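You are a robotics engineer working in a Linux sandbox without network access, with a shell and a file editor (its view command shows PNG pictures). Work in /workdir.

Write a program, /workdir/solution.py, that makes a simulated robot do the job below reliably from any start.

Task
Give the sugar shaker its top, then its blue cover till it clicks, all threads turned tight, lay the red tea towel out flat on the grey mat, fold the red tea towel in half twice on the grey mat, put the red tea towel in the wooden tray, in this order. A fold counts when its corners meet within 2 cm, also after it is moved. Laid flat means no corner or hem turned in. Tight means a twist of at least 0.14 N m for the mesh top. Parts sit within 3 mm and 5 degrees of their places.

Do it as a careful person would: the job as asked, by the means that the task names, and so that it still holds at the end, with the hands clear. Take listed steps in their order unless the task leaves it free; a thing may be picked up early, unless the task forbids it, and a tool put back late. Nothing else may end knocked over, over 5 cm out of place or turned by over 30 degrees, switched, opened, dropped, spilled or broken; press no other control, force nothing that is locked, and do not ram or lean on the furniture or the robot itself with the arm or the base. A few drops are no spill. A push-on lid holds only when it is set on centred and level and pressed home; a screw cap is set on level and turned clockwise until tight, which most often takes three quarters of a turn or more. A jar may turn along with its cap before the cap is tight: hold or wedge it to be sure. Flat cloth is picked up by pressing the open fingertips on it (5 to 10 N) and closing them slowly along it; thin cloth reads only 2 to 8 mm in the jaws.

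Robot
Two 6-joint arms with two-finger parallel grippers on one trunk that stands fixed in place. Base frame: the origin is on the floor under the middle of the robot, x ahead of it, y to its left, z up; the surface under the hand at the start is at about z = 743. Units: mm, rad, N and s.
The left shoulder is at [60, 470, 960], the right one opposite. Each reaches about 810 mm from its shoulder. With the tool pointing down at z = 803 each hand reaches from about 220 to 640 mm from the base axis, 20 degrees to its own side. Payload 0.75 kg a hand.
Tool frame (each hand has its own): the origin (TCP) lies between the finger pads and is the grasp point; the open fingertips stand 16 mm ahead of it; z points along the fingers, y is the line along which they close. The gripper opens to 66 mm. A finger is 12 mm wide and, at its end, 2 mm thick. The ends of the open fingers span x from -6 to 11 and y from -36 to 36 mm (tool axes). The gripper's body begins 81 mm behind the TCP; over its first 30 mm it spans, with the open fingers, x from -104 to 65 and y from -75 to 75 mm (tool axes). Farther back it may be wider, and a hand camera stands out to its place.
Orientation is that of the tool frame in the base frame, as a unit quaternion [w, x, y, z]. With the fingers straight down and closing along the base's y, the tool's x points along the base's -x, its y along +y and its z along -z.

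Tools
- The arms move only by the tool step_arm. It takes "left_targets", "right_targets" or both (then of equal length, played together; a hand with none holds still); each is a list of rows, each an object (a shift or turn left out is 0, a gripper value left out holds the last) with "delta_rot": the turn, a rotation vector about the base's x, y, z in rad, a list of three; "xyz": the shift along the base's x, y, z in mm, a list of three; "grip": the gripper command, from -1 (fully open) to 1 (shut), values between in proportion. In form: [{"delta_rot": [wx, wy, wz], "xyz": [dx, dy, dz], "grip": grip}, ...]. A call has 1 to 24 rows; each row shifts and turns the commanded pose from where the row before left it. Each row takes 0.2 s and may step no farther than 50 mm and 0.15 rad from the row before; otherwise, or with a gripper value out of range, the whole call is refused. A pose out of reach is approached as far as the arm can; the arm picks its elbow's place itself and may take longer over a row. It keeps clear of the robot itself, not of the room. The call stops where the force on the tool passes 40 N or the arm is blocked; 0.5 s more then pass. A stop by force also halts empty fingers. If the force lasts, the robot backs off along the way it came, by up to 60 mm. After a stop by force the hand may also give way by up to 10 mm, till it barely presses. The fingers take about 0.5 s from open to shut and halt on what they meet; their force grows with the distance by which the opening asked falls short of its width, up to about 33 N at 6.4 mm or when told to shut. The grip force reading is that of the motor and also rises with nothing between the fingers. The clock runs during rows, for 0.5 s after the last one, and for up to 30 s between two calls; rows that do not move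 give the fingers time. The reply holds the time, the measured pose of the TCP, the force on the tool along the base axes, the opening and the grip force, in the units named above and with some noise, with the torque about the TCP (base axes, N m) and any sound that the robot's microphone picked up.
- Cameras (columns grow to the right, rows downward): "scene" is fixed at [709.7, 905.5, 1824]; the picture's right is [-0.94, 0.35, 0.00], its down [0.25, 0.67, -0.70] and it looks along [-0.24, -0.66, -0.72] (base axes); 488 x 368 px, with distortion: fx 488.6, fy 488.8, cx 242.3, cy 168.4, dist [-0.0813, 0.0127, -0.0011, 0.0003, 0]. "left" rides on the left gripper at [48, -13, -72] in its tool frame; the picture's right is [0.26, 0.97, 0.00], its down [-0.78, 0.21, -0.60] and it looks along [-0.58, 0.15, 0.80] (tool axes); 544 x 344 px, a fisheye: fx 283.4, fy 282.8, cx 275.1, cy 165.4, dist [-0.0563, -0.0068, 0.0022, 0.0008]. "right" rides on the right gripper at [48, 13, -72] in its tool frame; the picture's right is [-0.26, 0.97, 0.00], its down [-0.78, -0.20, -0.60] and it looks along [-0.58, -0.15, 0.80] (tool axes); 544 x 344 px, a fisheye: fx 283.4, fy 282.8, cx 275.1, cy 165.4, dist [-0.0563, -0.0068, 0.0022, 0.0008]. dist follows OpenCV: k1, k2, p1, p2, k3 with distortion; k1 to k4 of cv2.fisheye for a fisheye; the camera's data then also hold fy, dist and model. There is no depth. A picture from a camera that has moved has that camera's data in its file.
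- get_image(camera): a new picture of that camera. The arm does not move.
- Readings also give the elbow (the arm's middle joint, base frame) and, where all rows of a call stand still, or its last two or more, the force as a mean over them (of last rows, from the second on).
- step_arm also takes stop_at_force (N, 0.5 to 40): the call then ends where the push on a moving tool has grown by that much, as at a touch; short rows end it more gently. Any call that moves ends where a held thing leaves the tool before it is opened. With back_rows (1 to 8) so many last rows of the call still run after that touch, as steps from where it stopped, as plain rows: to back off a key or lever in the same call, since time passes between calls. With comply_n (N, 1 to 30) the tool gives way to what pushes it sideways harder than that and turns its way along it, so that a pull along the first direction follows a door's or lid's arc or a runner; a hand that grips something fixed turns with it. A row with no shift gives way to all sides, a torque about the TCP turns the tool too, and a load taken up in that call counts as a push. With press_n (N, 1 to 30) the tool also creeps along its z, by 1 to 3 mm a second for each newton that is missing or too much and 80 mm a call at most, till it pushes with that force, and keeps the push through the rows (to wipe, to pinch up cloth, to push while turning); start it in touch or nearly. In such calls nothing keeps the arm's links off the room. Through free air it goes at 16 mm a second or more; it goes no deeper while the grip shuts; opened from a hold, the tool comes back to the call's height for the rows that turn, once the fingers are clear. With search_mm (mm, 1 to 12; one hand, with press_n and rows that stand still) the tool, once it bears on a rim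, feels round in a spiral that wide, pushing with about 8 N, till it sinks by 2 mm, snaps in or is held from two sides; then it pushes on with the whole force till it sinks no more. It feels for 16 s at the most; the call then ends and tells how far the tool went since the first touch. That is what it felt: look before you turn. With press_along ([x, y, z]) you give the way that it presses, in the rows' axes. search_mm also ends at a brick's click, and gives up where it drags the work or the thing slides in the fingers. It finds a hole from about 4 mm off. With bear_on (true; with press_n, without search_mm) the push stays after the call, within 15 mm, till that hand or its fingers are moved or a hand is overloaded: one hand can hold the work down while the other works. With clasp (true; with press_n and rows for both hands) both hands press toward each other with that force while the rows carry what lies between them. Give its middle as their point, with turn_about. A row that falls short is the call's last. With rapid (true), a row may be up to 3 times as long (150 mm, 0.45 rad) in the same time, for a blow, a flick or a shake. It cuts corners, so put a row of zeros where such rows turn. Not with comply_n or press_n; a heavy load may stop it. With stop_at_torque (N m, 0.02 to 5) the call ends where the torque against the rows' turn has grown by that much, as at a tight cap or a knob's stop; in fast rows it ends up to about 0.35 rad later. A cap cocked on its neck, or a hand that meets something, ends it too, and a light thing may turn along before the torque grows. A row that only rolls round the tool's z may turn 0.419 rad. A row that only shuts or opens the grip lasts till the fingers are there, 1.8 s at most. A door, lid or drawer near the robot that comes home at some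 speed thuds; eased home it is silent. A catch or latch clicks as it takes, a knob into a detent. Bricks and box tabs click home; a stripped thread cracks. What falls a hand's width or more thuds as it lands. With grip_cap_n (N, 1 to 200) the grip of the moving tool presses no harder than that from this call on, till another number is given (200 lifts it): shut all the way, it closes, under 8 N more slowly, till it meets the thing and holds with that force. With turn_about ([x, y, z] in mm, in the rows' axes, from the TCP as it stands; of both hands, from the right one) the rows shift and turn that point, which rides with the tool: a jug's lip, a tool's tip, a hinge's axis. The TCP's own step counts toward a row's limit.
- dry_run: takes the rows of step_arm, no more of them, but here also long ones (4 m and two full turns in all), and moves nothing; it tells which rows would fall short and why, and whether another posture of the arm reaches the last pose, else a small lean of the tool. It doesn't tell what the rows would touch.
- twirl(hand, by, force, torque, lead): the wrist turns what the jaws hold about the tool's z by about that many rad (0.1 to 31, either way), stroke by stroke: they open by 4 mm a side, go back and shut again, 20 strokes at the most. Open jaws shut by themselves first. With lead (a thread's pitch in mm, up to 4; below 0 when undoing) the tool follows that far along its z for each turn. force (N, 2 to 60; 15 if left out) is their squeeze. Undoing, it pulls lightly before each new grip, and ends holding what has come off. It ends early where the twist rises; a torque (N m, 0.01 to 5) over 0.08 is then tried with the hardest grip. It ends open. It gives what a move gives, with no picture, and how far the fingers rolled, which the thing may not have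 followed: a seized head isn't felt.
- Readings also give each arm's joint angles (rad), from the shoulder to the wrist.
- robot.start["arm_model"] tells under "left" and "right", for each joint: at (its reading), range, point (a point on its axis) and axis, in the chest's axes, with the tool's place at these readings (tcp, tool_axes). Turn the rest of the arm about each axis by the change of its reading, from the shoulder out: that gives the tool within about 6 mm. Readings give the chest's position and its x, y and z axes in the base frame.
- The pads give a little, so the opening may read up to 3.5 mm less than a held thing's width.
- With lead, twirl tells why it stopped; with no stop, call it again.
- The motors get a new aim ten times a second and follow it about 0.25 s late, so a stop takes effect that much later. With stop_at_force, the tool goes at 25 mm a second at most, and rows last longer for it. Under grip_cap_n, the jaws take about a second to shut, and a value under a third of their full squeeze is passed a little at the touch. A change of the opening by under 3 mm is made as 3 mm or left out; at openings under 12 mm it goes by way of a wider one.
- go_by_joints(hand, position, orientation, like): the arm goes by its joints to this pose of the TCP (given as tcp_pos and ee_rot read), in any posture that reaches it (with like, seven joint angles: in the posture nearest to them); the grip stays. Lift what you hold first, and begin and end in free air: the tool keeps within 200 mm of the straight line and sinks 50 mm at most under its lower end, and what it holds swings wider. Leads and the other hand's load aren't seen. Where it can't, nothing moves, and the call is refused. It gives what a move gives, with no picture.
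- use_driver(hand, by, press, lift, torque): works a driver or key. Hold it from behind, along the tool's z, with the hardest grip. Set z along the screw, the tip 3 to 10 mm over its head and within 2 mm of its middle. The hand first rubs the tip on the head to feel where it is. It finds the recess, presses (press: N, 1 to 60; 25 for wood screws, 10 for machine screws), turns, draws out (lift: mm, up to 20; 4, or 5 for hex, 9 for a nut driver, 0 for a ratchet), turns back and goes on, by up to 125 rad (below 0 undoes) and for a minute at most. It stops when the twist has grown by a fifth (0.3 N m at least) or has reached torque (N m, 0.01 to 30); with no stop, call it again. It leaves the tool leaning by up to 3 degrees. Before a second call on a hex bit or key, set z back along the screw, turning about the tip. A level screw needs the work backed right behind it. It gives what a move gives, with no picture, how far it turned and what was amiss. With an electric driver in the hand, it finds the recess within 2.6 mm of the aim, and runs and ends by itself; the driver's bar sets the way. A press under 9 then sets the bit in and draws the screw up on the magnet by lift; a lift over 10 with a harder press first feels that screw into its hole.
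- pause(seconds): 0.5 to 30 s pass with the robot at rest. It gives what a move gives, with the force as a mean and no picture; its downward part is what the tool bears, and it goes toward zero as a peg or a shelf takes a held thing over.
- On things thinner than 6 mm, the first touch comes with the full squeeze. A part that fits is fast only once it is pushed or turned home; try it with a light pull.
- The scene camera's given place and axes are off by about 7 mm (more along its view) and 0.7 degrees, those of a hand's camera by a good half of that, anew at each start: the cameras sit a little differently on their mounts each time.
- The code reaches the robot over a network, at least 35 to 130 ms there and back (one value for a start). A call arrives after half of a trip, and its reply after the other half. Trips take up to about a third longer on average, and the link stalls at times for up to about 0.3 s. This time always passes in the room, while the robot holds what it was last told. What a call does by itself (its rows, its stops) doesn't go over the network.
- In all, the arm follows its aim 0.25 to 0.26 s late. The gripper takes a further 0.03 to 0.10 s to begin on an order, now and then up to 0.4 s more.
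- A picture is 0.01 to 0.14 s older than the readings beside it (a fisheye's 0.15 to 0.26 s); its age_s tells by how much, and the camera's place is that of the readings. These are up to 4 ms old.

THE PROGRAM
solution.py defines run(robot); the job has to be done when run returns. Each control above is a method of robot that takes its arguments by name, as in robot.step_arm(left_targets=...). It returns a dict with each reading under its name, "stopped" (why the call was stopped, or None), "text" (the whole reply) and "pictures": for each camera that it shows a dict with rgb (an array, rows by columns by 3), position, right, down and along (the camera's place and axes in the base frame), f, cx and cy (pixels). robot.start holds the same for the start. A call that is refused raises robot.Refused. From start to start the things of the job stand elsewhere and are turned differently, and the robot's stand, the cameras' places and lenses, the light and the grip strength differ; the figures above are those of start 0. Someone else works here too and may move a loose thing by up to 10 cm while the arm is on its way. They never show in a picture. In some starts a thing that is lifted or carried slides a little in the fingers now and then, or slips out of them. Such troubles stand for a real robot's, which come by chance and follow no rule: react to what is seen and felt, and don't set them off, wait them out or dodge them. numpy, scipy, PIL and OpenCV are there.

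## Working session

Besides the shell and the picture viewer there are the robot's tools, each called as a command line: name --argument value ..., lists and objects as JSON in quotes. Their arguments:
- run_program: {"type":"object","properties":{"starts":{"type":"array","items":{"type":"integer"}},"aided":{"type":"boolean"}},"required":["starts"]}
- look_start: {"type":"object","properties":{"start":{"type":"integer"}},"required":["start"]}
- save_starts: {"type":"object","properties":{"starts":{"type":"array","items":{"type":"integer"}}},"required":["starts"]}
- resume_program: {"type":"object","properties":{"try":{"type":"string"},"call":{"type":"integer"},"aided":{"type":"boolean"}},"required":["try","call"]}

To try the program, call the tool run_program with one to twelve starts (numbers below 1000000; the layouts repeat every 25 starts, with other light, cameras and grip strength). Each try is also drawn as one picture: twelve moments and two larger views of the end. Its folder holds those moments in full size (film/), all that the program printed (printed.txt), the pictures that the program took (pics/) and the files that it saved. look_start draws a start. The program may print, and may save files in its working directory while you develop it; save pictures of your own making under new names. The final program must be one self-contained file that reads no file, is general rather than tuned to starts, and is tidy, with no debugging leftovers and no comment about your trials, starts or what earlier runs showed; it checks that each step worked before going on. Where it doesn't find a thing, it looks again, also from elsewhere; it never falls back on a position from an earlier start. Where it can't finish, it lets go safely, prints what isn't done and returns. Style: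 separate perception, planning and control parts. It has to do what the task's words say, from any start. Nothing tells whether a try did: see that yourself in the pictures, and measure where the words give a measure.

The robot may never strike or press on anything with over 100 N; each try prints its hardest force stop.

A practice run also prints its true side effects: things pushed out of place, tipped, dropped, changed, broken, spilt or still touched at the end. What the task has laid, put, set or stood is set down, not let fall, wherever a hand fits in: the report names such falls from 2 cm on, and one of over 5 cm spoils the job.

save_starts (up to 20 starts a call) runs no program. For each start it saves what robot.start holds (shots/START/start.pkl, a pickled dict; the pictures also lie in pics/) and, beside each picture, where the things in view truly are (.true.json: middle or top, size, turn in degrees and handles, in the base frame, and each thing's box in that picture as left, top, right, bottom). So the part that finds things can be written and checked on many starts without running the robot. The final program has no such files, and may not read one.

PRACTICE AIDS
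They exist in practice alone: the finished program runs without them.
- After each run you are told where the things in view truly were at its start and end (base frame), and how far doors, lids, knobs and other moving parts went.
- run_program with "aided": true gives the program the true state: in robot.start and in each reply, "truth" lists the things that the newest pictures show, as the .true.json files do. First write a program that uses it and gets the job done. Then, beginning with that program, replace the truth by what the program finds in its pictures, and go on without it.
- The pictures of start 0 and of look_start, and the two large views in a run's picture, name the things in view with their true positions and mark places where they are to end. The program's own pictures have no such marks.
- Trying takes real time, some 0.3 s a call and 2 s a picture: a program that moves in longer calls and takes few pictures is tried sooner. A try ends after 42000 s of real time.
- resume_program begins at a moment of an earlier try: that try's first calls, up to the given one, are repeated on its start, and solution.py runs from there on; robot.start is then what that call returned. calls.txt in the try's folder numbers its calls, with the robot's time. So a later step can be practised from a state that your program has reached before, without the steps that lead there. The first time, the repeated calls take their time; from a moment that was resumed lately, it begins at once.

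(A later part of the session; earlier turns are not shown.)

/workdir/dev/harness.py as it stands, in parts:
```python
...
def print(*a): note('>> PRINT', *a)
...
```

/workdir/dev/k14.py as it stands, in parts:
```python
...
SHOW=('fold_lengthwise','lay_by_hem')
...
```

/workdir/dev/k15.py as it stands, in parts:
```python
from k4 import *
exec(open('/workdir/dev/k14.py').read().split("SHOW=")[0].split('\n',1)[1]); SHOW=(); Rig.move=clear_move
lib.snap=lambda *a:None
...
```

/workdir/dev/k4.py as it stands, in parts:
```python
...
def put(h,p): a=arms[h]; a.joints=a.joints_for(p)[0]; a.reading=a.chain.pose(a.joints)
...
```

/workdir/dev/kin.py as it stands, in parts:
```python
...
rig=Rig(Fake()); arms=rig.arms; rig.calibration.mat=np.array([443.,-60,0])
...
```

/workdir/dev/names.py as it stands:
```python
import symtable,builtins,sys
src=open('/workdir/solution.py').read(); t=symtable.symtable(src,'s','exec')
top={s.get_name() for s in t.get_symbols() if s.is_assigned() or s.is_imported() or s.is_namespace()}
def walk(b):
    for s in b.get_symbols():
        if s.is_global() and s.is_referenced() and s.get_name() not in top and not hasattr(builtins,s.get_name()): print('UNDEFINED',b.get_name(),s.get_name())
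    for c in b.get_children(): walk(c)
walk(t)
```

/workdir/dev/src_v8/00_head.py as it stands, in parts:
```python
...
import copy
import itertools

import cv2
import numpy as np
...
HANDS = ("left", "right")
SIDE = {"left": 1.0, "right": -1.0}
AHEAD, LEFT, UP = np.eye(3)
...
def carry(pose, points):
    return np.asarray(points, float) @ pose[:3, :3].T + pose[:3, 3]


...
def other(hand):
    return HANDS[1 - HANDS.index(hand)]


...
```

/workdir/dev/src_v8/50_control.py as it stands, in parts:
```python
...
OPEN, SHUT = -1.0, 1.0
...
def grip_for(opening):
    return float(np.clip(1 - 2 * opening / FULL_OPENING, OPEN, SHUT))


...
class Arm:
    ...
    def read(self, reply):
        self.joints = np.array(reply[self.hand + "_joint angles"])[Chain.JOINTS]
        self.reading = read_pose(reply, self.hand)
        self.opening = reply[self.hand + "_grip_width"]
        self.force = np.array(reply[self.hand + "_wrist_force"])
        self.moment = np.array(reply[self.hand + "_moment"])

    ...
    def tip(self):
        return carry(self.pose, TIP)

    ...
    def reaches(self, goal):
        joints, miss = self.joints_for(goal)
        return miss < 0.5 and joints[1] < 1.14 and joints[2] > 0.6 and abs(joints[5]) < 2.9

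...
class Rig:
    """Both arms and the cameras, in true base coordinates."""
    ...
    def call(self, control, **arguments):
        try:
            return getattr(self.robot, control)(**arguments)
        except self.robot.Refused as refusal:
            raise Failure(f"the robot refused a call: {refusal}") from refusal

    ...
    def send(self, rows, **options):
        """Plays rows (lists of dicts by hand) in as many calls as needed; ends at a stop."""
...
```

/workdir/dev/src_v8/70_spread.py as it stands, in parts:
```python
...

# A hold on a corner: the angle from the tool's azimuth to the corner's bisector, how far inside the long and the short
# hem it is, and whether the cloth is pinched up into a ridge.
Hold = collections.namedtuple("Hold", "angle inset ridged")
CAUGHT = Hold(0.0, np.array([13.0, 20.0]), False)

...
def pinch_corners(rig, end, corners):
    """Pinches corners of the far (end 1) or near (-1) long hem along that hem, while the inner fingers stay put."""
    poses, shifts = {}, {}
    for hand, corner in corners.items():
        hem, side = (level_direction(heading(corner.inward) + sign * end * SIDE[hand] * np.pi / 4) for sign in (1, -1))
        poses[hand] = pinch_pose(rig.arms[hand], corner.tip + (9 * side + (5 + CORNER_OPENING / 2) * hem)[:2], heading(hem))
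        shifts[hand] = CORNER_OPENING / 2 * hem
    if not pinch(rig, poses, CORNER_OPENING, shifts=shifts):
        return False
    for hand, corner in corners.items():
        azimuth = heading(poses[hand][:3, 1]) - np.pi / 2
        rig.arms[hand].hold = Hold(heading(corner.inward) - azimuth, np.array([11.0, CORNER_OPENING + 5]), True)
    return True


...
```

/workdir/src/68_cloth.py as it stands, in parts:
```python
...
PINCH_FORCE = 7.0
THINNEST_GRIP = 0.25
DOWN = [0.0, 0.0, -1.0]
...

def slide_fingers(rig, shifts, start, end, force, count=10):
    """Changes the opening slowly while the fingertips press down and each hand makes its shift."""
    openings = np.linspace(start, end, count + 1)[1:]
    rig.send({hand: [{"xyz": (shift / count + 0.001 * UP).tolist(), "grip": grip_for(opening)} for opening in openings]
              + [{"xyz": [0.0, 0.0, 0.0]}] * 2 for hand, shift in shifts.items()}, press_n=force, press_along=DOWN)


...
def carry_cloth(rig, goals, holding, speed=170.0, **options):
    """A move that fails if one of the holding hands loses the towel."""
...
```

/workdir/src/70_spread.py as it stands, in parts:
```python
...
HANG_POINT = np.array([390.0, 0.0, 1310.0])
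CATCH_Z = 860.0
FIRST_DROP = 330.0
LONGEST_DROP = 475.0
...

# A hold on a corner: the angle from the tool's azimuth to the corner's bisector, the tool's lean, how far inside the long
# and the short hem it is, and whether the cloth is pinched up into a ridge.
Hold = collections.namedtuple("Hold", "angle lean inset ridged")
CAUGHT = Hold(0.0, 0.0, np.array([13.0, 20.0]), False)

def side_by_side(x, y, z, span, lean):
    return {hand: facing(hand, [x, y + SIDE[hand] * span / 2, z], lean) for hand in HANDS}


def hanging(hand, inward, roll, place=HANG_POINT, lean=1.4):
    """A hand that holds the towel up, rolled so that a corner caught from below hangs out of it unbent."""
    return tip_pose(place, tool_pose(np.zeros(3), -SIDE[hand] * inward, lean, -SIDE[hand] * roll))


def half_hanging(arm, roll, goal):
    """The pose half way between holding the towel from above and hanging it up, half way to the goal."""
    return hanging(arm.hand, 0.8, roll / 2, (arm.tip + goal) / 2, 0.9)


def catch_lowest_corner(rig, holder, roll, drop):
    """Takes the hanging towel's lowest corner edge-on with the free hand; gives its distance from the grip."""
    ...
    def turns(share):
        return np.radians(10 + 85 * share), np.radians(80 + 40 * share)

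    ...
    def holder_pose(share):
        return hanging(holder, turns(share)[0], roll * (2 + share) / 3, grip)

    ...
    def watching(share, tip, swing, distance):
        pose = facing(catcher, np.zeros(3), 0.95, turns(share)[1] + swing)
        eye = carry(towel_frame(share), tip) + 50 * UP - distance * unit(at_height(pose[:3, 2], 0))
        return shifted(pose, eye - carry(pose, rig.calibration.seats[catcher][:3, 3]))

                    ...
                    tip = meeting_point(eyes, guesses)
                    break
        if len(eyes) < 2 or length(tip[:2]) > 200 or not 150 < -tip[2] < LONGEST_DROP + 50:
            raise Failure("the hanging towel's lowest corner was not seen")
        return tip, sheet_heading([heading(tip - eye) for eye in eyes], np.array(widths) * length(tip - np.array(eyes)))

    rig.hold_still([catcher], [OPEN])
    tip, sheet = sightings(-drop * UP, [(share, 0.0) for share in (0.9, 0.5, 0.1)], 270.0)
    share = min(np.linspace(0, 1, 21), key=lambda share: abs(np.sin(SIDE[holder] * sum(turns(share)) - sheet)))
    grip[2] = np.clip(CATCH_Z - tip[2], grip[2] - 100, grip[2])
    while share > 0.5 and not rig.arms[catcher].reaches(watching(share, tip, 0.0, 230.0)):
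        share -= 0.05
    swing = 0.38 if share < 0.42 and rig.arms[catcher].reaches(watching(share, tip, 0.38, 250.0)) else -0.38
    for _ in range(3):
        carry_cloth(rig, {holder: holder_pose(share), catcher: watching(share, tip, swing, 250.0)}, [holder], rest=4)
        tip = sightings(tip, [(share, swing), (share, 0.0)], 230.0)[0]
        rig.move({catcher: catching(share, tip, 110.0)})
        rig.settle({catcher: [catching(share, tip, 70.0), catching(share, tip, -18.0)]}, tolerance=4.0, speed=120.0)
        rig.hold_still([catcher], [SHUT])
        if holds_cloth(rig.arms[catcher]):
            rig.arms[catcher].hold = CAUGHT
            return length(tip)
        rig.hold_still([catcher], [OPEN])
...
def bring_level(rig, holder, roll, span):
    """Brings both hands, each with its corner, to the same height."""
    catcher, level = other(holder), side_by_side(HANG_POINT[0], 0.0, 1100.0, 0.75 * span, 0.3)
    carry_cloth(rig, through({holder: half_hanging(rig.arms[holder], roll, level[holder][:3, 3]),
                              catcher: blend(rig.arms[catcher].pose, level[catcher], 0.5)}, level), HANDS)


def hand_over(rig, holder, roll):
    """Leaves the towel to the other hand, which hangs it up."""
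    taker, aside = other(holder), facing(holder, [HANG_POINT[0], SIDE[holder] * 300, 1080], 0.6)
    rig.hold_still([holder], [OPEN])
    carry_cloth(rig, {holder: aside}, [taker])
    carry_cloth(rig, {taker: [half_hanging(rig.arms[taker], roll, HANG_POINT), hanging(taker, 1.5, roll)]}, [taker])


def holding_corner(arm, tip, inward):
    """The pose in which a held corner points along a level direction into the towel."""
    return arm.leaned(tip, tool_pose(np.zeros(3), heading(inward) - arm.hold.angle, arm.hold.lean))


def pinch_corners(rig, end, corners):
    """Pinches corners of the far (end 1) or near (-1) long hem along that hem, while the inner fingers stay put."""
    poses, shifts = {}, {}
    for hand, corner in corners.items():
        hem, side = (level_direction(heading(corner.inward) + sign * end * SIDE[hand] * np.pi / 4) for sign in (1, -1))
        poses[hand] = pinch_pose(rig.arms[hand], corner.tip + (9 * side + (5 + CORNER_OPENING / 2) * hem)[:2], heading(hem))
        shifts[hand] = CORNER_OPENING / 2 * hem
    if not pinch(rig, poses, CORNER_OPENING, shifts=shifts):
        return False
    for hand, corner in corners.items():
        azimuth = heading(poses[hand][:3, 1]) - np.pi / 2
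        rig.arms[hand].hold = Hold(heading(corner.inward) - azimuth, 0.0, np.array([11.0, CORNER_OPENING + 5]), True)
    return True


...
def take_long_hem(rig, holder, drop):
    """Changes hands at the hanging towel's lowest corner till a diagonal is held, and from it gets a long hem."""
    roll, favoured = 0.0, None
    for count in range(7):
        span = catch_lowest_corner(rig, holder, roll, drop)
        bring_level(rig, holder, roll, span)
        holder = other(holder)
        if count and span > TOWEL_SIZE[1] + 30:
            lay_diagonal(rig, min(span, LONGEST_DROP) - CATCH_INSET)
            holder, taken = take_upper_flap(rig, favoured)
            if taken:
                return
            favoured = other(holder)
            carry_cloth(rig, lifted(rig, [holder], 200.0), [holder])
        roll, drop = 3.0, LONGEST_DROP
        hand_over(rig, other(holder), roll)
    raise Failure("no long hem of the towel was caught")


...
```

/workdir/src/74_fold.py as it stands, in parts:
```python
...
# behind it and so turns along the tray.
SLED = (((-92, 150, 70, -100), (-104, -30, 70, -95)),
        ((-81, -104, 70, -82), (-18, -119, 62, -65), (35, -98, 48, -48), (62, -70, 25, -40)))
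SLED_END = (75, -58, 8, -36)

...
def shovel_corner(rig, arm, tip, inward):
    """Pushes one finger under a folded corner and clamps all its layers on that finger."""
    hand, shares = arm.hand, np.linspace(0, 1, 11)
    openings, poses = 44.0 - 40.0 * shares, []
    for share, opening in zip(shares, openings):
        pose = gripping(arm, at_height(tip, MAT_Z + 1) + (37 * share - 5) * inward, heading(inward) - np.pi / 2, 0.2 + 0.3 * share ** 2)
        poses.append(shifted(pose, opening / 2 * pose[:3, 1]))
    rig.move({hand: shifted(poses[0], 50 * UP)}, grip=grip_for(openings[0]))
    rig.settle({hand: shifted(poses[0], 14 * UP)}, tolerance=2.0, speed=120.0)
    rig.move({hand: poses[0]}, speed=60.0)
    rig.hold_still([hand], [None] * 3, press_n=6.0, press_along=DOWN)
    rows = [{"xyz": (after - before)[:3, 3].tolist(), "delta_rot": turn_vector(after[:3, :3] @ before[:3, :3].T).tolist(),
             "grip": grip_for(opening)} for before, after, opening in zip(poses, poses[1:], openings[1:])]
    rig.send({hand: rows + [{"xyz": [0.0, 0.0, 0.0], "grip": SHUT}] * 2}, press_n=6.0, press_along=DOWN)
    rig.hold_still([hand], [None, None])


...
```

View /workdir/view/a.png

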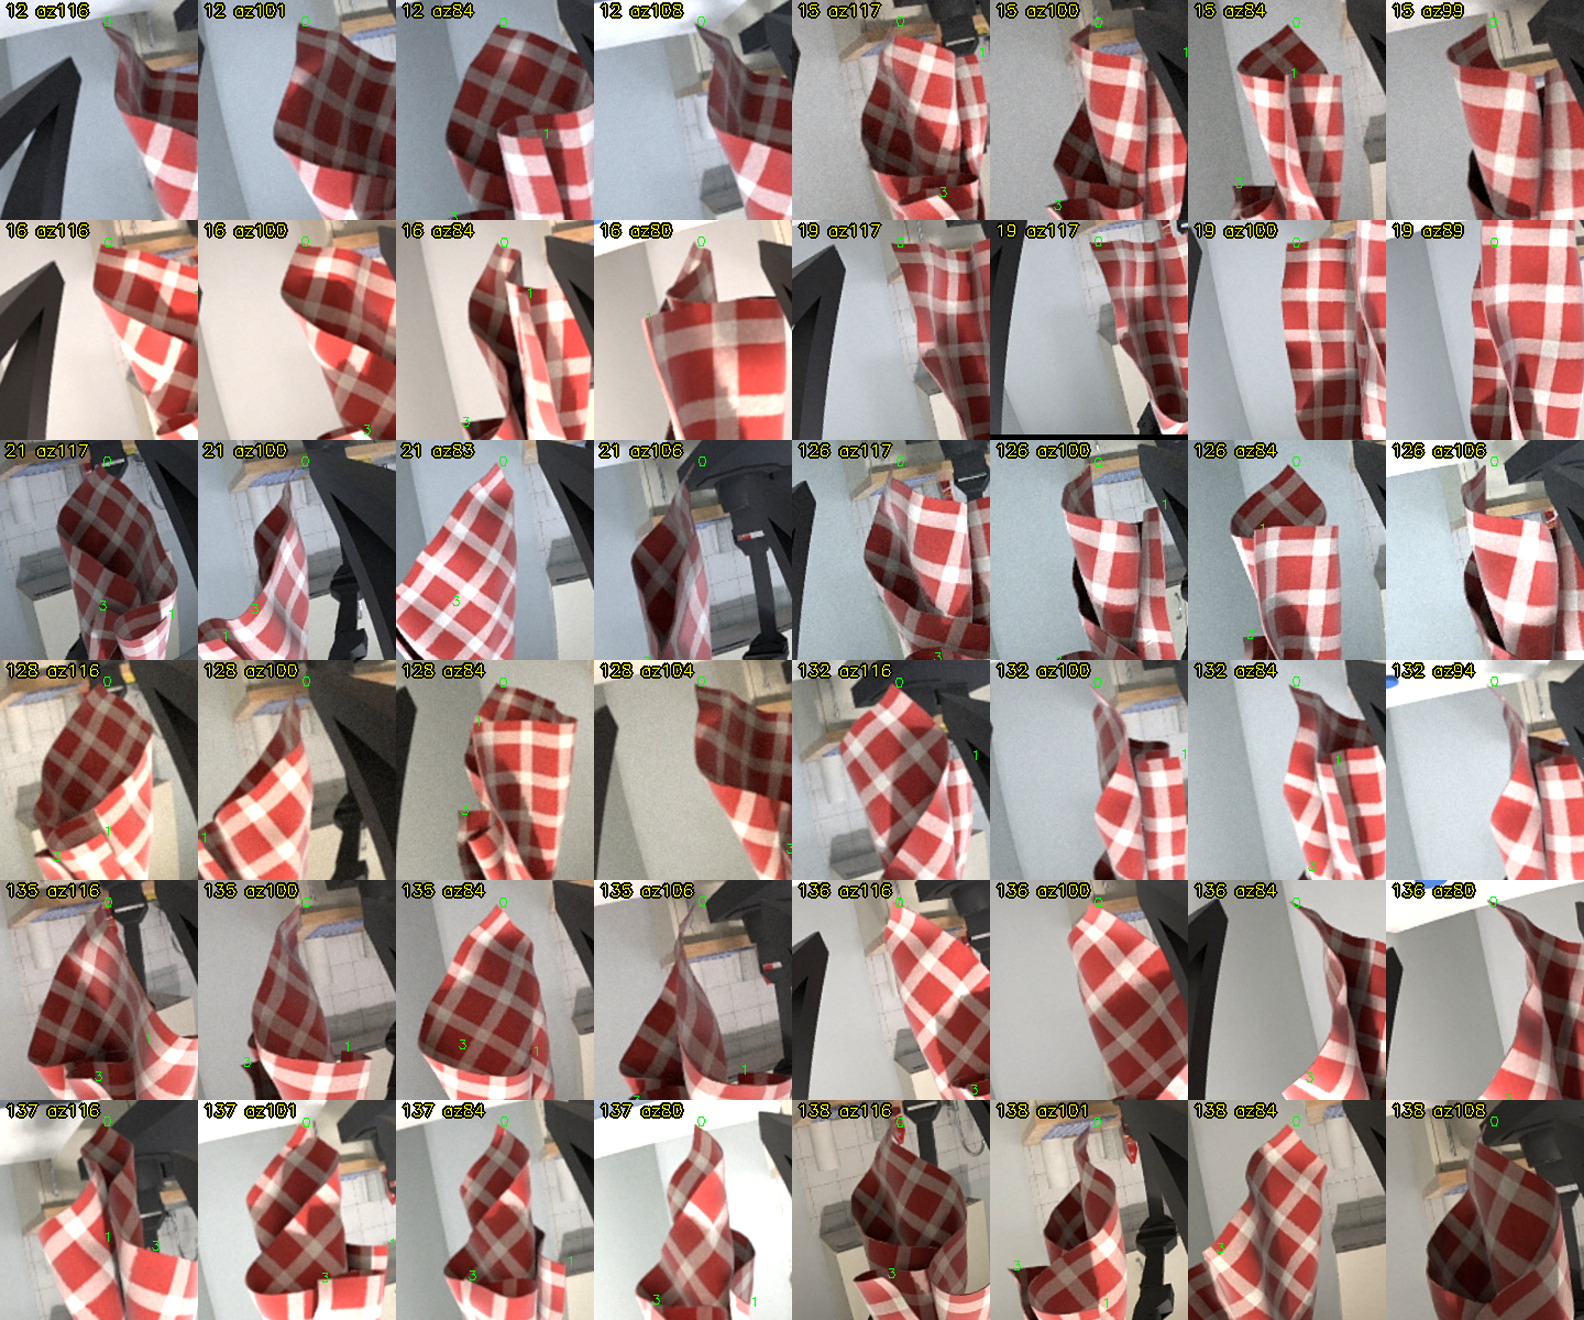

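```bash
cd /workdir && cat > dev/ed.py <<'E'
def sub(f,a,b,n=1):
    f='/workdir/'+f; s=open(f).read(); assert s.count(a)>=1,(f,a)
    if n==1: assert s.count(a)==1,(f,a,s.count(a))
    open(f,'w').write(s.replace(a,b))
E
cd dev && python3 - <<'E'
from ed import sub
sub('src/68_cloth.py','THINNEST_GRIP = 0.25','THINNEST_GRIP = 0.05')
S='src/70_spread.py'
sub(S,'''bisector, the tool's lean, how far inside the long
# and the short hem it is, and whether the cloth is pinched up into a ridge.
Hold = collections.namedtuple("Hold", "angle lean inset ridged")
CAUGHT = Hold(0.0, 0.0, np''','''bisector, how far inside the long and the short
# hem it is, and whether the cloth is pinched up into a ridge.
Hold = collections.namedtuple("Hold", "angle inset ridged")
CAUGHT = Hold(0.0, np''')
sub(S,', arm.hold.lean))','))')
sub(S,'azimuth, 0.0, np.array([11.0,','azimuth, np.array([11.0,')
sub(S,'''    """A hand that holds the towel up, rolled so that a corner caught from below hangs out of it unbent."""
''','''    """A hand that holds the towel up, rolled as far as the wrist goes so that a corner caught from below hangs unbent."""
    roll += 0.27 * abs(roll) * (inward - 0.92)
''')
sub(S,'0.8, roll / 2,','0.8, 0.6 * roll,')
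sub(S,'roll * (2 + share) / 3, grip','roll, grip')
sub(S,'roll, drop = 3.0, LONGEST_DROP','roll, drop = HANGING_ROLL, LONGEST_DROP')
sub(S,'CATCH_Z = 860.0\n','HANGING_ROLL = -2.6\nCATCH_Z = 860.0\n')
old=open('/workdir/'+S).read(); a=old.index('    share = min(np.linspace(0, 1, 21)'); b=old.index('        carry_cloth(rig, {holder: holder_pose(share), catcher: watching(share, tip, swing, 250.0)}')
sub(S,old[a:b],'''    edge_on = min(np.linspace(0, 1, 21), key=lambda share: abs(np.sin(SIDE[holder] * sum(turns(share)) - sheet)))
    crosswise = np.clip(edge_on + (0.6 if edge_on < 0.5 else -0.6), 0, 1)
    grip[2] = np.clip(CATCH_Z - tip[2], grip[2] - 100, grip[2])
    for share in (edge_on, edge_on, crosswise, crosswise):
        while share > 0.5 and not rig.arms[catcher].reaches(watching(share, tip, 0.0, 230.0)):
            share -= 0.05
        swing = 0.38 if share < 0.42 and rig.arms[catcher].reaches(watching(share, tip, 0.38, 250.0)) else -0.38
''')
sub('src/00_head.py','import itertools\n','import itertools\nimport re\n')
C='src/68_cloth.py'
sub(C,'''def slide_fingers(''','''def press_through(rig, rows, force):
    """Plays rows while pressing down, and goes on where cloth that shifts between the closing fingers ends a call."""
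    while all(rows.values()):
        stop = re.search(r"row (\\d+).*left the tool", rig.send(rows, press_n=force, press_along=DOWN)["stopped"] or "")
        if stop is None:
            break
        rows = {hand: part[max(int(stop[1]), 1):] for hand, part in rows.items()}


def slide_fingers(''')
sub(C,'''    rig.send({hand: [{"xyz": (shift / count + 0.001 * UP).tolist(), "grip": grip_for(opening)} for opening in openings]
              + [{"xyz": [0.0, 0.0, 0.0]}] * 2 for hand, shift in shifts.items()}, press_n=force, press_along=DOWN)''','''    press_through(rig, {hand: [{"xyz": (shift / count + 0.001 * UP).tolist(), "grip": grip_for(opening)} for opening in openings]
                        + [{"xyz": [0.0, 0.0, 0.0]}] * 2 for hand, shift in shifts.items()}, force)''')
F='src/74_fold.py'
sub(F,'''    rig.send({hand: rows + [{"xyz": [0.0, 0.0, 0.0], "grip": SHUT}] * 2}, press_n=6.0, press_along=DOWN)''','''    press_through(rig, {hand: rows + [{"xyz": [0.0, 0.0, 0.0], "grip": SHUT}] * 2}, 6.0)''')
sub(F,'''SLED = (((-92, 150, 70, -100), (-104, -30, 70, -95)),
        ((-81, -104, 70, -82), (-18, -119, 62, -65), (35, -98, 48, -48), (62, -70, 25, -40)))''','''SLED = (((-65, 150, 70, -98), (-68, -30, 70, -92)),
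        ((-52, -97, 70, -80), (0, -113, 62, -62), (43, -93, 48, -46), (64, -68, 25, -38)))''')
sub(F,'SLED_END = (75, -58, 8, -36)','SLED_END = (75, -56, 8, -34)')
E
cat > k16.py <<'E'
from k4 import *
exec(open('/workdir/dev/k14.py').read().split("SHOW=")[0].split('\n',1)[1]); SHOW=(); Rig.move=clear_move
Rig.look=lambda s,h,**k:types.SimpleNamespace(position=carry(arms[h].pose,rig.calibration.seats[h][:3,3]))
def main():
  for holder in HANDS:
   for roll in (2.5,-2.6):
    for sh in (0.0,1.0,2.0):
        print(holder,roll,sh)
        for h in HANDS: put(h,side_by_side(390,0,1100,240,0.3)[h]); arms[h].hold=CAUGHT; arms[h].opening=3
        hand_over(rig,other(holder),roll); print('   ',arms[holder].joints)
        lib.lowest_tip=lambda c,g:(np.array([390,0,840.]),20.); lib.sheet_heading=lambda *a:sh
        s=catch_lowest_corner(rig,holder,roll,475.); print('   ',arms[holder].joints)
        bring_level(rig,holder,roll,s)
main()
E
python3 k16.py
```

```text
left 2.5 0.0
    [0.69 0.23 0.98 1.07 0.96 1.91]
   carry_cloth clear_move l [ 390.   -0. 1310.] lean 1.37 [ 1.17  0.16  1.06 -0.88  0.81  3.05] miss 6 fast 0.09 bend 0.74
   carry_cloth clear_move l [ 390.   -0. 1310.] lean 1.38 [ 1.22  0.22  0.98 -1.01  0.94  3.05] miss 11 fast 0.07 bend 0.88
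   carry_cloth clear_move l [ 390.   -0. 1310.] lean 1.40 [ 1.26  0.29  0.89 -1.12  1.07  3.05] miss 10 fast 0.07 bend 1.01
    [0.81 0.09 1.17 0.72 0.62 2.  ]
left 2.5 1.0
    [0.69 0.23 0.98 1.07 0.96 1.91]
   carry_cloth clear_move l [ 390.   -0. 1310.] lean 1.37 [ 1.17  0.16  1.06 -0.88  0.81  3.05] miss 6 fast 0.09 bend 0.74
   carry_cloth clear_move l [ 390.   -0. 1310.] lean 1.38 [ 1.22  0.22  0.98 -1.01  0.94  3.05] miss 11 fast 0.07 bend 0.88
   carry_cloth clear_move l [ 390.   -0. 1310.] lean 1.40 [ 1.26  0.29  0.89 -1.12  1.07  3.05] miss 10 fast 0.07 bend 1.01
    [0.64 0.36 0.79 1.16 1.16 1.99]
left 2.5 2.0
    [0.69 0.23 0.98 1.07 0.96 1.91]
   carry_cloth clear_move l [ 390.   -0. 1310.] lean 1.37 [ 1.17  0.16  1.06 -0.88  0.81  3.05] miss 6 fast 0.09 bend 0.74
   carry_cloth clear_move l [ 390.   -0. 1310.] lean 1.38 [ 1.22  0.22  0.98 -1.01  0.94  3.05] miss 11 fast 0.07 bend 0.88
   carry_cloth clear_move l [ 390.   -0. 1310.] lean 1.40 [ 1.26  0.29  0.89 -1.12  1.07  3.05] miss 10 fast 0.07 bend 1.01
   carry_cloth clear_move l [ 390.   -0. 1310.] lean 1.40 [ 1.25  0.27  0.92 -1.1   1.04  3.05] miss 4 fast 0.04 bend 1.04
   carry_cloth clear_move l [ 390.   -0. 1310.] lean 1.40 [ 1.24  0.25  0.95 -1.08  1.    3.05] miss 8 fast 0.04 bend 1.00
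   carry_cloth clear_move l [ 390.   -0. 1310.] lean 1.40 [ 1.23  0.23  0.98 -1.06  0.96  3.05] miss 12 fast 0.04 bend 0.96
   carry_cloth clear_move l [ 390.   -0. 1310.] lean 1.40 [ 1.22  0.21  1.01 -1.04  0.93  3.05] miss 15 fast 0.04 bend 0.93
   carry_cloth clear_move l [ 390.   -0. 1310.] lean 1.40 [ 1.21  0.19  1.03 -1.02  0.89  3.05] miss 18 fast 0.02 bend 0.89
   carry_cloth clear_move l [ 390.   -0. 1310.] lean 1.40 [ 1.21  0.19  1.03 -1.02  0.89  3.05] miss 4 fast 0.00 bend 0.89
   carry_cloth clear_move l [ 390.   -0. 1310.] lean 1.40 [ 1.21  0.19  1.03 -1.02  0.89  3.05] miss 7 fast 0.00 bend 0.89
   carry_cloth clear_move l [ 390.   -0. 1310.] lean 1.40 [ 1.21  0.19  1.03 -1.02  0.89  3.05] miss 11 fast 0.00 bend 0.89
   carry_cloth clear_move l [ 390.   -0. 1310.] lean 1.40 [ 1.21  0.19  1.03 -1.02  0.89  3.05] miss 14 fast 0.00 bend 0.89
   carry_cloth clear_move l [ 390.   -0. 1310.] lean 1.40 [ 1.21  0.19  1.03 -1.02  0.89  3.05] miss 18 fast 0.00 bend 0.89
   carry_cloth clear_move l [ 390.   -0. 1310.] lean 1.40 [ 1.21  0.19  1.03 -1.02  0.89  3.05] miss 4 fast 0.00 bend 0.89
   carry_cloth clear_move l [ 390.   -0. 1310.] lean 1.40 [ 1.21  0.19  1.03 -1.02  0.89  3.05] miss 7 fast 0.00 bend 0.89
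   carry_cloth clear_move l [ 390.   -0. 1310.] lean 1.40 [ 1.21  0.19  1.03 -1.02  0.89  3.05] miss 11 fast 0.00 bend 0.89
   carry_cloth clear_move l [ 390.   -0. 1310.] lean 1.40 [ 1.21  0.19  1.03 -1.02  0.89  3.05] miss 14 fast 0.00 bend 0.89
   carry_cloth clear_move l [ 390.   -0. 1310.] lean 1.40 [ 1.21  0.19  1.03 -1.02  0.89  3.05] miss 18 fast 0.00 bend 0.89
    [ 1.21  0.19  1.03 -1.02  0.89  3.05]
left -2.6 0.0
   carry_cloth clear_move l [ 390.    0. 1310.] lean 1.40 [ 0.69  0.22  0.99  1.06  0.95 -3.05] miss 23 fast 0.10 bend 0.85
    [ 0.69  0.22  0.99  1.06  0.95 -3.05]
   carry_cloth clear_move l [ 390.    0. 1310.] lean 1.40 [ 0.69  0.23  0.98  1.06  0.96 -3.05] miss 5 fast 0.00 bend 0.96
   carry_cloth clear_move l [ 390.    0. 1310.] lean 1.40 [ 0.69  0.23  0.98  1.06  0.96 -3.05] miss 9 fast 0.00 bend 0.96
   carry_cloth clear_move l [ 390.    0. 1310.] lean 1.40 [ 0.69  0.23  0.98  1.07  0.96 -3.05] miss 14 fast 0.00 bend 0.96
   carry_cloth clear_move l [ 390.    0. 1310.] lean 1.40 [ 0.69  0.23  0.98  1.07  0.96 -3.05] miss 18 fast 0.00 bend 0.96
   carry_cloth clear_move l [ 390.    0. 1310.] lean 1.40 [ 0.69  0.23  0.98  1.07  0.97 -3.05] miss 23 fast 0.00 bend 0.97
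   carry_cloth clear_move l [ 390.    0. 1310.] lean 1.40 [ 0.82  0.09  1.17  0.71  0.62 -3.05] miss 5 fast 0.26 bend 0.58
   carry_cloth clear_move l [ 390.    0. 1310.] lean 1.40 [ 0.82  0.09  1.17  0.71  0.62 -3.05] miss 2 fast 0.00 bend 0.62
   carry_cloth clear_move l [ 390.    0. 1310.] lean 1.40 [ 0.82  0.09  1.17  0.71  0.62 -3.05] miss 3 fast 0.00 bend 0.62
   carry_cloth clear_move l [ 390.    0. 1310.] lean 1.40 [ 0.82  0.09  1.17  0.71  0.62 -3.05] miss 4 fast 0.00 bend 0.62
   carry_cloth clear_move l [ 390.    0. 1310.] lean 1.40 [ 0.82  0.09  1.17  0.71  0.62 -3.05] miss 5 fast 0.00 bend 0.62
   carry_cloth clear_move l [ 390.    0. 1310.] lean 1.40 [ 0.82  0.09  1.17  0.71  0.62 -3.05] miss 2 fast 0.00 bend 0.62
   carry_cloth clear_move l [ 390.    0. 1310.] lean 1.40 [ 0.82  0.09  1.17  0.71  0.62 -3.05] miss 3 fast 0.00 bend 0.62
   carry_cloth clear_move l [ 390.    0. 1310.] lean 1.40 [ 0.82  0.09  1.17  0.71  0.62 -3.05] miss 4 fast 0.00 bend 0.62
   carry_cloth clear_move l [ 390.    0. 1310.] lean 1.40 [ 0.82  0.09  1.17  0.71  0.62 -3.05] miss 5 fast 0.00 bend 0.62
    [ 0.82  0.09  1.17  0.71  0.62 -3.05]
left -2.6 1.0
   carry_cloth clear_move l [ 390.    0. 1310.] lean 1.40 [ 0.69  0.22  0.99  1.06  0.95 -3.05] miss 23 fast 0.10 bend 0.85
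    [ 0.69  0.22  0.99  1.06  0.95 -3.05]
   carry_cloth clear_move l [ 390.    0. 1310.] lean 1.40 [ 0.69  0.23  0.98  1.06  0.96 -3.05] miss 5 fast 0.00 bend 0.96
   carry_cloth clear_move l [ 390.    0. 1310.] lean 1.40 [ 0.69  0.23  0.98  1.06  0.96 -3.05] miss 9 fast 0.00 bend 0.96
   carry_cloth clear_move l [ 390.    0. 1310.] lean 1.40 [ 0.69  0.23  0.98  1.07  0.96 -3.05] miss 14 fast 0.00 bend 0.96
   carry_cloth clear_move l [ 390.    0. 1310.] lean 1.40 [ 0.69  0.23  0.98  1.07  0.96 -3.05] miss 18 fast 0.00 bend 0.96
   carry_cloth clear_move l [ 390.    0. 1310.] lean 1.40 [ 0.69  0.23  0.98  1.07  0.97 -3.05] miss 23 fast 0.00 bend 0.97
   carry_cloth clear_move l [ 390.    0. 1310.] lean 1.40 [ 0.64  0.35  0.8   1.16  1.15 -3.05] miss 8 fast 0.12 bend 1.02
   carry_cloth clear_move l [ 390.    0. 1310.] lean 1.40 [ 0.64  0.35  0.8   1.16  1.15 -3.05] miss 2 fast 0.00 bend 1.15
   carry_cloth clear_move l [ 390.    0. 1310.] lean 1.40 [ 0.64  0.35  0.8   1.16  1.15 -3.05] miss 3 fast 0.00 bend 1.15
   carry_cloth clear_move l [ 390.    0. 1310.] lean 1.40 [ 0.64  0.35  0.8   1.16  1.15 -3.05] miss 5 fast 0.00 bend 1.15
   carry_cloth clear_move l [ 390.    0. 1310.] lean 1.40 [ 0.64  0.35  0.8   1.16  1.15 -3.05] miss 6 fast 0.00 bend 1.15
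   carry_cloth clear_move l [ 390.    0. 1310.] lean 1.40 [ 0.64  0.35  0.8   1.16  1.15 -3.05] miss 8 fast 0.00 bend 1.15
   carry_cloth clear_move l [ 390.    0. 1310.] lean 1.40 [ 0.64  0.35  0.8   1.16  1.15 -3.05] miss 2 fast 0.00 bend 1.15
   carry_cloth clear_move l [ 390.    0. 1310.] lean 1.40 [ 0.64  0.35  0.8   1.16  1.15 -3.05] miss 3 fast 0.00 bend 1.15
   carry_cloth clear_move l [ 390.    0. 1310.] lean 1.40 [ 0.64  0.35  0.8   1.16  1.15 -3.05] miss 5 fast 0.00 bend 1.15
   carry_cloth clear_move l [ 390.    0. 1310.] lean 1.40 [ 0.64  0.35  0.8   1.16  1.15 -3.05] miss 6 fast 0.00 bend 1.15
   carry_cloth clear_move l [ 390.    0. 1310.] lean 1.40 [ 0.64  0.35  0.8   1.16  1.15 -3.05] miss 8 fast 0.00 bend 1.15
    [ 0.64  0.35  0.8   1.16  1.15 -3.05]
left -2.6 2.0
   carry_cloth clear_move l [ 390.    0. 1310.] lean 1.40 [ 0.69  0.22  0.99  1.06  0.95 -3.05] miss 23 fast 0.10 bend 0.85
    [ 0.69  0.22  0.99  1.06  0.95 -3.05]
   carry_cloth clear_move l [ 390.    0. 1310.] lean 1.40 [ 0.69  0.23  0.98  1.06  0.96 -3.05] miss 5 fast 0.00 bend 0.96
   carry_cloth clear_move l [ 390.    0. 1310.] lean 1.40 [ 0.69  0.23  0.98  1.06  0.96 -3.05] miss 9 fast 0.00 bend 0.96
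   carry_cloth clear_move l [ 390.    0. 1310.] lean 1.40 [ 0.69  0.23  0.98  1.07  0.96 -3.05] miss 14 fast 0.00 bend 0.96
   carry_cloth clear_move l [ 390.    0. 1310.] lean 1.40 [ 0.69  0.23  0.98  1.07  0.96 -3.05] miss 18 fast 0.00 bend 0.96
   carry_cloth clear_move l [ 390.    0. 1310.] lean 1.40 [ 0.69  0.23  0.98  1.07  0.97 -3.05] miss 23 fast 0.00 bend 0.97
    [ 1.21  0.2   1.03 -1.02  0.89 -1.96]
right 2.5 0.0
    [0.69 0.23 0.98 1.07 0.96 1.91]
   carry_cloth clear_move r [ 390.    0. 1310.] lean 1.37 [ 1.17  0.16  1.06 -0.88  0.81  3.05] miss 6 fast 0.09 bend 0.74
   carry_cloth clear_move r [ 390.    0. 1310.] lean 1.38 [ 1.22  0.22  0.98 -1.01  0.94  3.05] miss 11 fast 0.07 bend 0.88
   carry_cloth clear_move r [ 390.    0. 1310.] lean 1.40 [ 1.26  0.29  0.88 -1.12  1.07  3.05] miss 9 fast 0.07 bend 1.01
    [0.81 0.09 1.17 0.72 0.62 2.  ]
right 2.5 1.0
    [0.69 0.23 0.98 1.07 0.96 1.91]
   carry_cloth clear_move r [ 390.    0. 1310.] lean 1.37 [ 1.17  0.16  1.06 -0.88  0.81  3.05] miss 6 fast 0.09 bend 0.74
   carry_cloth clear_move r [ 390.    0. 1310.] lean 1.38 [ 1.22  0.22  0.98 -1.01  0.94  3.05] miss 11 fast 0.07 bend 0.88
   carry_cloth clear_move r [ 390.    0. 1310.] lean 1.40 [ 1.26  0.29  0.88 -1.12  1.07  3.05] miss 9 fast 0.07 bend 1.01
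   carry_cloth clear_move r [ 390.    0. 1310.] lean 1.40 [ 1.24  0.26  0.93 -1.09  1.02  3.05] miss 5 fast 0.05 bend 1.02
   carry_cloth clear_move r [ 390.    0. 1310.] lean 1.39 [ 1.23  0.23  0.97 -1.06  0.97  3.05] miss 9 fast 0.05 bend 0.97
   carry_cloth clear_move r [ 390.    0. 1310.] lean 1.39 [ 1.21  0.2   1.01 -1.02  0.91  3.05] miss 12 fast 0.06 bend 0.91
   carry_cloth clear_move r [ 390.    0. 1310.] lean 1.40 [ 1.19  0.18  1.05 -0.98  0.85  3.05] miss 15 fast 0.03 bend 0.85
   carry_cloth clear_move r [ 390.    0. 1310.] lean 1.40 [ 1.17  0.15  1.09 -0.94  0.8   3.05] miss 17 fast 0.03 bend 0.80
   carry_cloth clear_move r [ 390.    0. 1310.] lean 1.40 [ 1.17  0.15  1.09 -0.94  0.8   3.05] miss 3 fast 0.00 bend 0.80
   carry_cloth clear_move r [ 390.    0. 1310.] lean 1.40 [ 1.17  0.15  1.09 -0.94  0.8   3.05] miss 7 fast 0.00 bend 0.80
   carry_cloth clear_move r [ 390.    0. 1310.] lean 1.40 [ 1.17  0.15  1.09 -0.94  0.8   3.05] miss 10 fast 0.00 bend 0.80
   carry_cloth clear_move r [ 390.    0. 1310.] lean 1.40 [ 1.17  0.15  1.09 -0.94  0.8   3.05] miss 13 fast 0.00 bend 0.80
   carry_cloth clear_move r [ 390.    0. 1310.] lean 1.40 [ 1.17  0.15  1.09 -0.94  0.8   3.05] miss 17 fast 0.00 bend 0.80
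   carry_cloth clear_move r [ 390.    0. 1310.] lean 1.40 [ 1.17  0.15  1.09 -0.94  0.8   3.05] miss 3 fast 0.00 bend 0.80
   carry_cloth clear_move r [ 390.    0. 1310.] lean 1.40 [ 1.17  0.15  1.09 -0.94  0.8   3.05] miss 7 fast 0.00 bend 0.80
   carry_cloth clear_move r [ 390.    0. 1310.] lean 1.40 [ 1.17  0.15  1.09 -0.94  0.8   3.05] miss 10 fast 0.00 bend 0.80
   carry_cloth clear_move r [ 390.    0. 1310.] lean 1.40 [ 1.17  0.15  1.09 -0.94  0.8   3.05] miss 13 fast 0.00 bend 0.80
   carry_cloth clear_move r [ 390.    0. 1310.] lean 1.40 [ 1.17  0.15  1.09 -0.94  0.8   3.05] miss 17 fast 0.00 bend 0.80
    [ 1.17  0.15  1.09 -0.94  0.8   3.05]
right 2.5 2.0
    [0.69 0.23 0.98 1.07 0.96 1.91]
   carry_cloth clear_move r [ 390.    0. 1310.] lean 1.37 [ 1.17  0.16  1.06 -0.88  0.81  3.05] miss 6 fast 0.09 bend 0.74
   carry_cloth clear_move r [ 390.    0. 1310.] lean 1.38 [ 1.22  0.22  0.98 -1.01  0.94  3.05] miss 11 fast 0.07 bend 0.88
   carry_cloth clear_move r [ 390.    0. 1310.] lean 1.40 [ 1.26  0.29  0.88 -1.12  1.07  3.05] miss 9 fast 0.07 bend 1.01
    [ 1.3   0.44  0.65 -1.2   1.26  2.99]
right -2.6 0.0
   carry_cloth clear_move r [ 390.   -0. 1310.] lean 1.40 [ 0.69  0.23  0.99  1.06  0.95 -3.05] miss 23 fast 0.10 bend 0.85
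    [ 0.69  0.23  0.99  1.06  0.95 -3.05]
   carry_cloth clear_move r [ 390.   -0. 1310.] lean 1.40 [ 0.69  0.23  0.98  1.06  0.96 -3.05] miss 5 fast 0.00 bend 0.96
   carry_cloth clear_move r [ 390.   -0. 1310.] lean 1.40 [ 0.69  0.23  0.98  1.06  0.96 -3.05] miss 9 fast 0.00 bend 0.96
   carry_cloth clear_move r [ 390.   -0. 1310.] lean 1.40 [ 0.69  0.23  0.98  1.06  0.96 -3.05] miss 14 fast 0.00 bend 0.96
   carry_cloth clear_move r [ 390.   -0. 1310.] lean 1.40 [ 0.69  0.23  0.98  1.07  0.96 -3.05] miss 18 fast 0.00 bend 0.96
   carry_cloth clear_move r [ 390.   -0. 1310.] lean 1.40 [ 0.69  0.23  0.98  1.07  0.97 -3.05] miss 23 fast 0.00 bend 0.97
   carry_cloth clear_move r [ 390.   -0. 1310.] lean 1.40 [ 0.82  0.09  1.17  0.71  0.61 -3.05] miss 5 fast 0.26 bend 0.58
   carry_cloth clear_move r [ 390.   -0. 1310.] lean 1.40 [ 0.82  0.09  1.17  0.71  0.61 -3.05] miss 2 fast 0.00 bend 0.61
   carry_cloth clear_move r [ 390.   -0. 1310.] lean 1.40 [ 0.82  0.09  1.17  0.71  0.61 -3.05] miss 3 fast 0.00 bend 0.61
   carry_cloth clear_move r [ 390.   -0. 1310.] lean 1.40 [ 0.82  0.09  1.17  0.71  0.61 -3.05] miss 4 fast 0.00 bend 0.61
   carry_cloth clear_move r [ 390.   -0. 1310.] lean 1.40 [ 0.82  0.09  1.17  0.71  0.61 -3.05] miss 5 fast 0.00 bend 0.61
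   carry_cloth clear_move r [ 390.   -0. 1310.] lean 1.40 [ 0.82  0.09  1.17  0.71  0.61 -3.05] miss 2 fast 0.00 bend 0.61
   carry_cloth clear_move r [ 390.   -0. 1310.] lean 1.40 [ 0.82  0.09  1.17  0.71  0.61 -3.05] miss 3 fast 0.00 bend 0.61
   carry_cloth clear_move r [ 390.   -0. 1310.] lean 1.40 [ 0.82  0.09  1.17  0.71  0.61 -3.05] miss 4 fast 0.00 bend 0.61
   carry_cloth clear_move r [ 390.   -0. 1310.] lean 1.40 [ 0.82  0.09  1.17  0.71  0.61 -3.05] miss 5 fast 0.00 bend 0.61
    [ 0.82  0.09  1.17  0.71  0.61 -3.05]
right -2.6 1.0
   carry_cloth clear_move r [ 390.   -0. 1310.] lean 1.40 [ 0.69  0.23  0.99  1.06  0.95 -3.05] miss 23 fast 0.10 bend 0.85
    [ 0.69  0.23  0.99  1.06  0.95 -3.05]
   carry_cloth clear_move r [ 390.   -0. 1310.] lean 1.40 [ 0.69  0.23  0.98  1.06  0.96 -3.05] miss 5 fast 0.00 bend 0.96
   carry_cloth clear_move r [ 390.   -0. 1310.] lean 1.40 [ 0.69  0.23  0.98  1.06  0.96 -3.05] miss 9 fast 0.00 bend 0.96
   carry_cloth clear_move r [ 390.   -0. 1310.] lean 1.40 [ 0.69  0.23  0.98  1.06  0.96 -3.05] miss 14 fast 0.00 bend 0.96
   carry_cloth clear_move r [ 390.   -0. 1310.] lean 1.40 [ 0.69  0.23  0.98  1.07  0.96 -3.05] miss 18 fast 0.00 bend 0.96
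   carry_cloth clear_move r [ 390.   -0. 1310.] lean 1.40 [ 0.69  0.23  0.98  1.07  0.97 -3.05] miss 23 fast 0.00 bend 0.97
    [ 1.18  0.16  1.08 -0.95  0.8  -1.96]
right -2.6 2.0
   carry_cloth clear_move r [ 390.   -0. 1310.] lean 1.40 [ 0.69  0.23  0.99  1.06  0.95 -3.05] miss 23 fast 0.10 bend 0.85
    [ 0.69  0.23  0.99  1.06  0.95 -3.05]
   carry_cloth clear_move r [ 390.   -0. 1310.] lean 1.40 [ 0.69  0.23  0.98  1.06  0.96 -3.05] miss 5 fast 0.00 bend 0.96
   carry_cloth clear_move r [ 390.   -0. 1310.] lean 1.40 [ 0.69  0.23  0.98  1.06  0.96 -3.05] miss 9 fast 0.00 bend 0.96
   carry_cloth clear_move r [ 390.   -0. 1310.] lean 1.40 [ 0.69  0.23  0.98  1.06  0.96 -3.05] miss 14 fast 0.00 bend 0.96
   carry_cloth clear_move r [ 390.   -0. 1310.] lean 1.40 [ 0.69  0.23  0.98  1.07  0.96 -3.05] miss 18 fast 0.00 bend 0.96
   carry_cloth clear_move r [ 390.   -0. 1310.] lean 1.40 [ 0.69  0.23  0.98  1.07  0.97 -3.05] miss 23 fast 0.00 bend 0.97
    [ 1.3   0.45  0.64 -1.2   1.27 -2.13]
```

```bash
cd /workdir && ls src dev | head -150 && wc -l src/*.py && cat dev/build.sh
```

```text
dev:
a1.py
a2.py
a2.txt
a3.py
a4.py
a5.py
a6.py
a7.py
a8.py
b.sh
base.py
build.sh
c1.py
c2.py
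calib.pkl
cam.py
clothx.py
cz.py
e1.py
e2.py
ears.py
ears2.py
ears3.py
ed.py
f1.py
f2.py
f3.py
f4.py
f5.py
facestat.py
fm.py
full.py
fviews.pkl
g.sh
g1.py
g2.py
g3.py
g4.py
g5.py
g6.py
harness.py
hooks.py
hooks2.py
k1.py
k10.py
k11.py
k12.py
k13.py
k14.py
k15.py
k16.py
k2.py
k3.py
k4.py
k5.py
k6.py
k7.py
k8.py
k9.py
kin.py
last.sh
layouts.py
lib.py
m1.py
m2.py
mont.py
names.py
ov.py
p1.py
p2.py
p3.py
p4.py
p5.py
p6.py
p7.py
pv.py
pv2.py
q1.py
q2.py
s1.py
s2.py
s3.py
s4.py
s5.py
sg.sh
sh.py
sh2.py
show.py
src_v1
src_v2
src_v3
src_v4
src_v5
src_v6
src_v7
src_v8
t1.py
t2.py
t3.py
t4.py
tops.py
traystat.py
trx.py
v40.py
variant
w.py
x1.py
x2.py
x3.py
x4.py
x5.py
x6.py
x7.py
x8.py
x9.py
y.py
y1.py
z.py
z1.py
z2.py
z3.py
z4.py

src:
00_head.py
10_camera.py
20_cloth_vision.py
30_part_vision.py
50_control.py
60_setup.py
65_shaker.py
68_cloth.py
70_spread.py
74_fold.py
90_run.py
   161 src/00_head.py
   298 src/10_camera.py
   172 src/20_cloth_vision.py
   135 src/30_part_vision.py
   241 src/50_control.py
   108 src/60_setup.py
   389 src/65_shaker.py
    91 src/68_cloth.py
   362 src/70_spread.py
   187 src/74_fold.py
    21 src/90_run.py
  2165 total
#!/bin/bash
cd /workdir
if [ -z "$1" ]; then cat src/*.py > solution.py; else cat src/[0-8]*.py dev/harness.py $(for n in "$@"; do echo dev/$n.py; done) > solution.py; fi
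python3 dev/names.py && date
```

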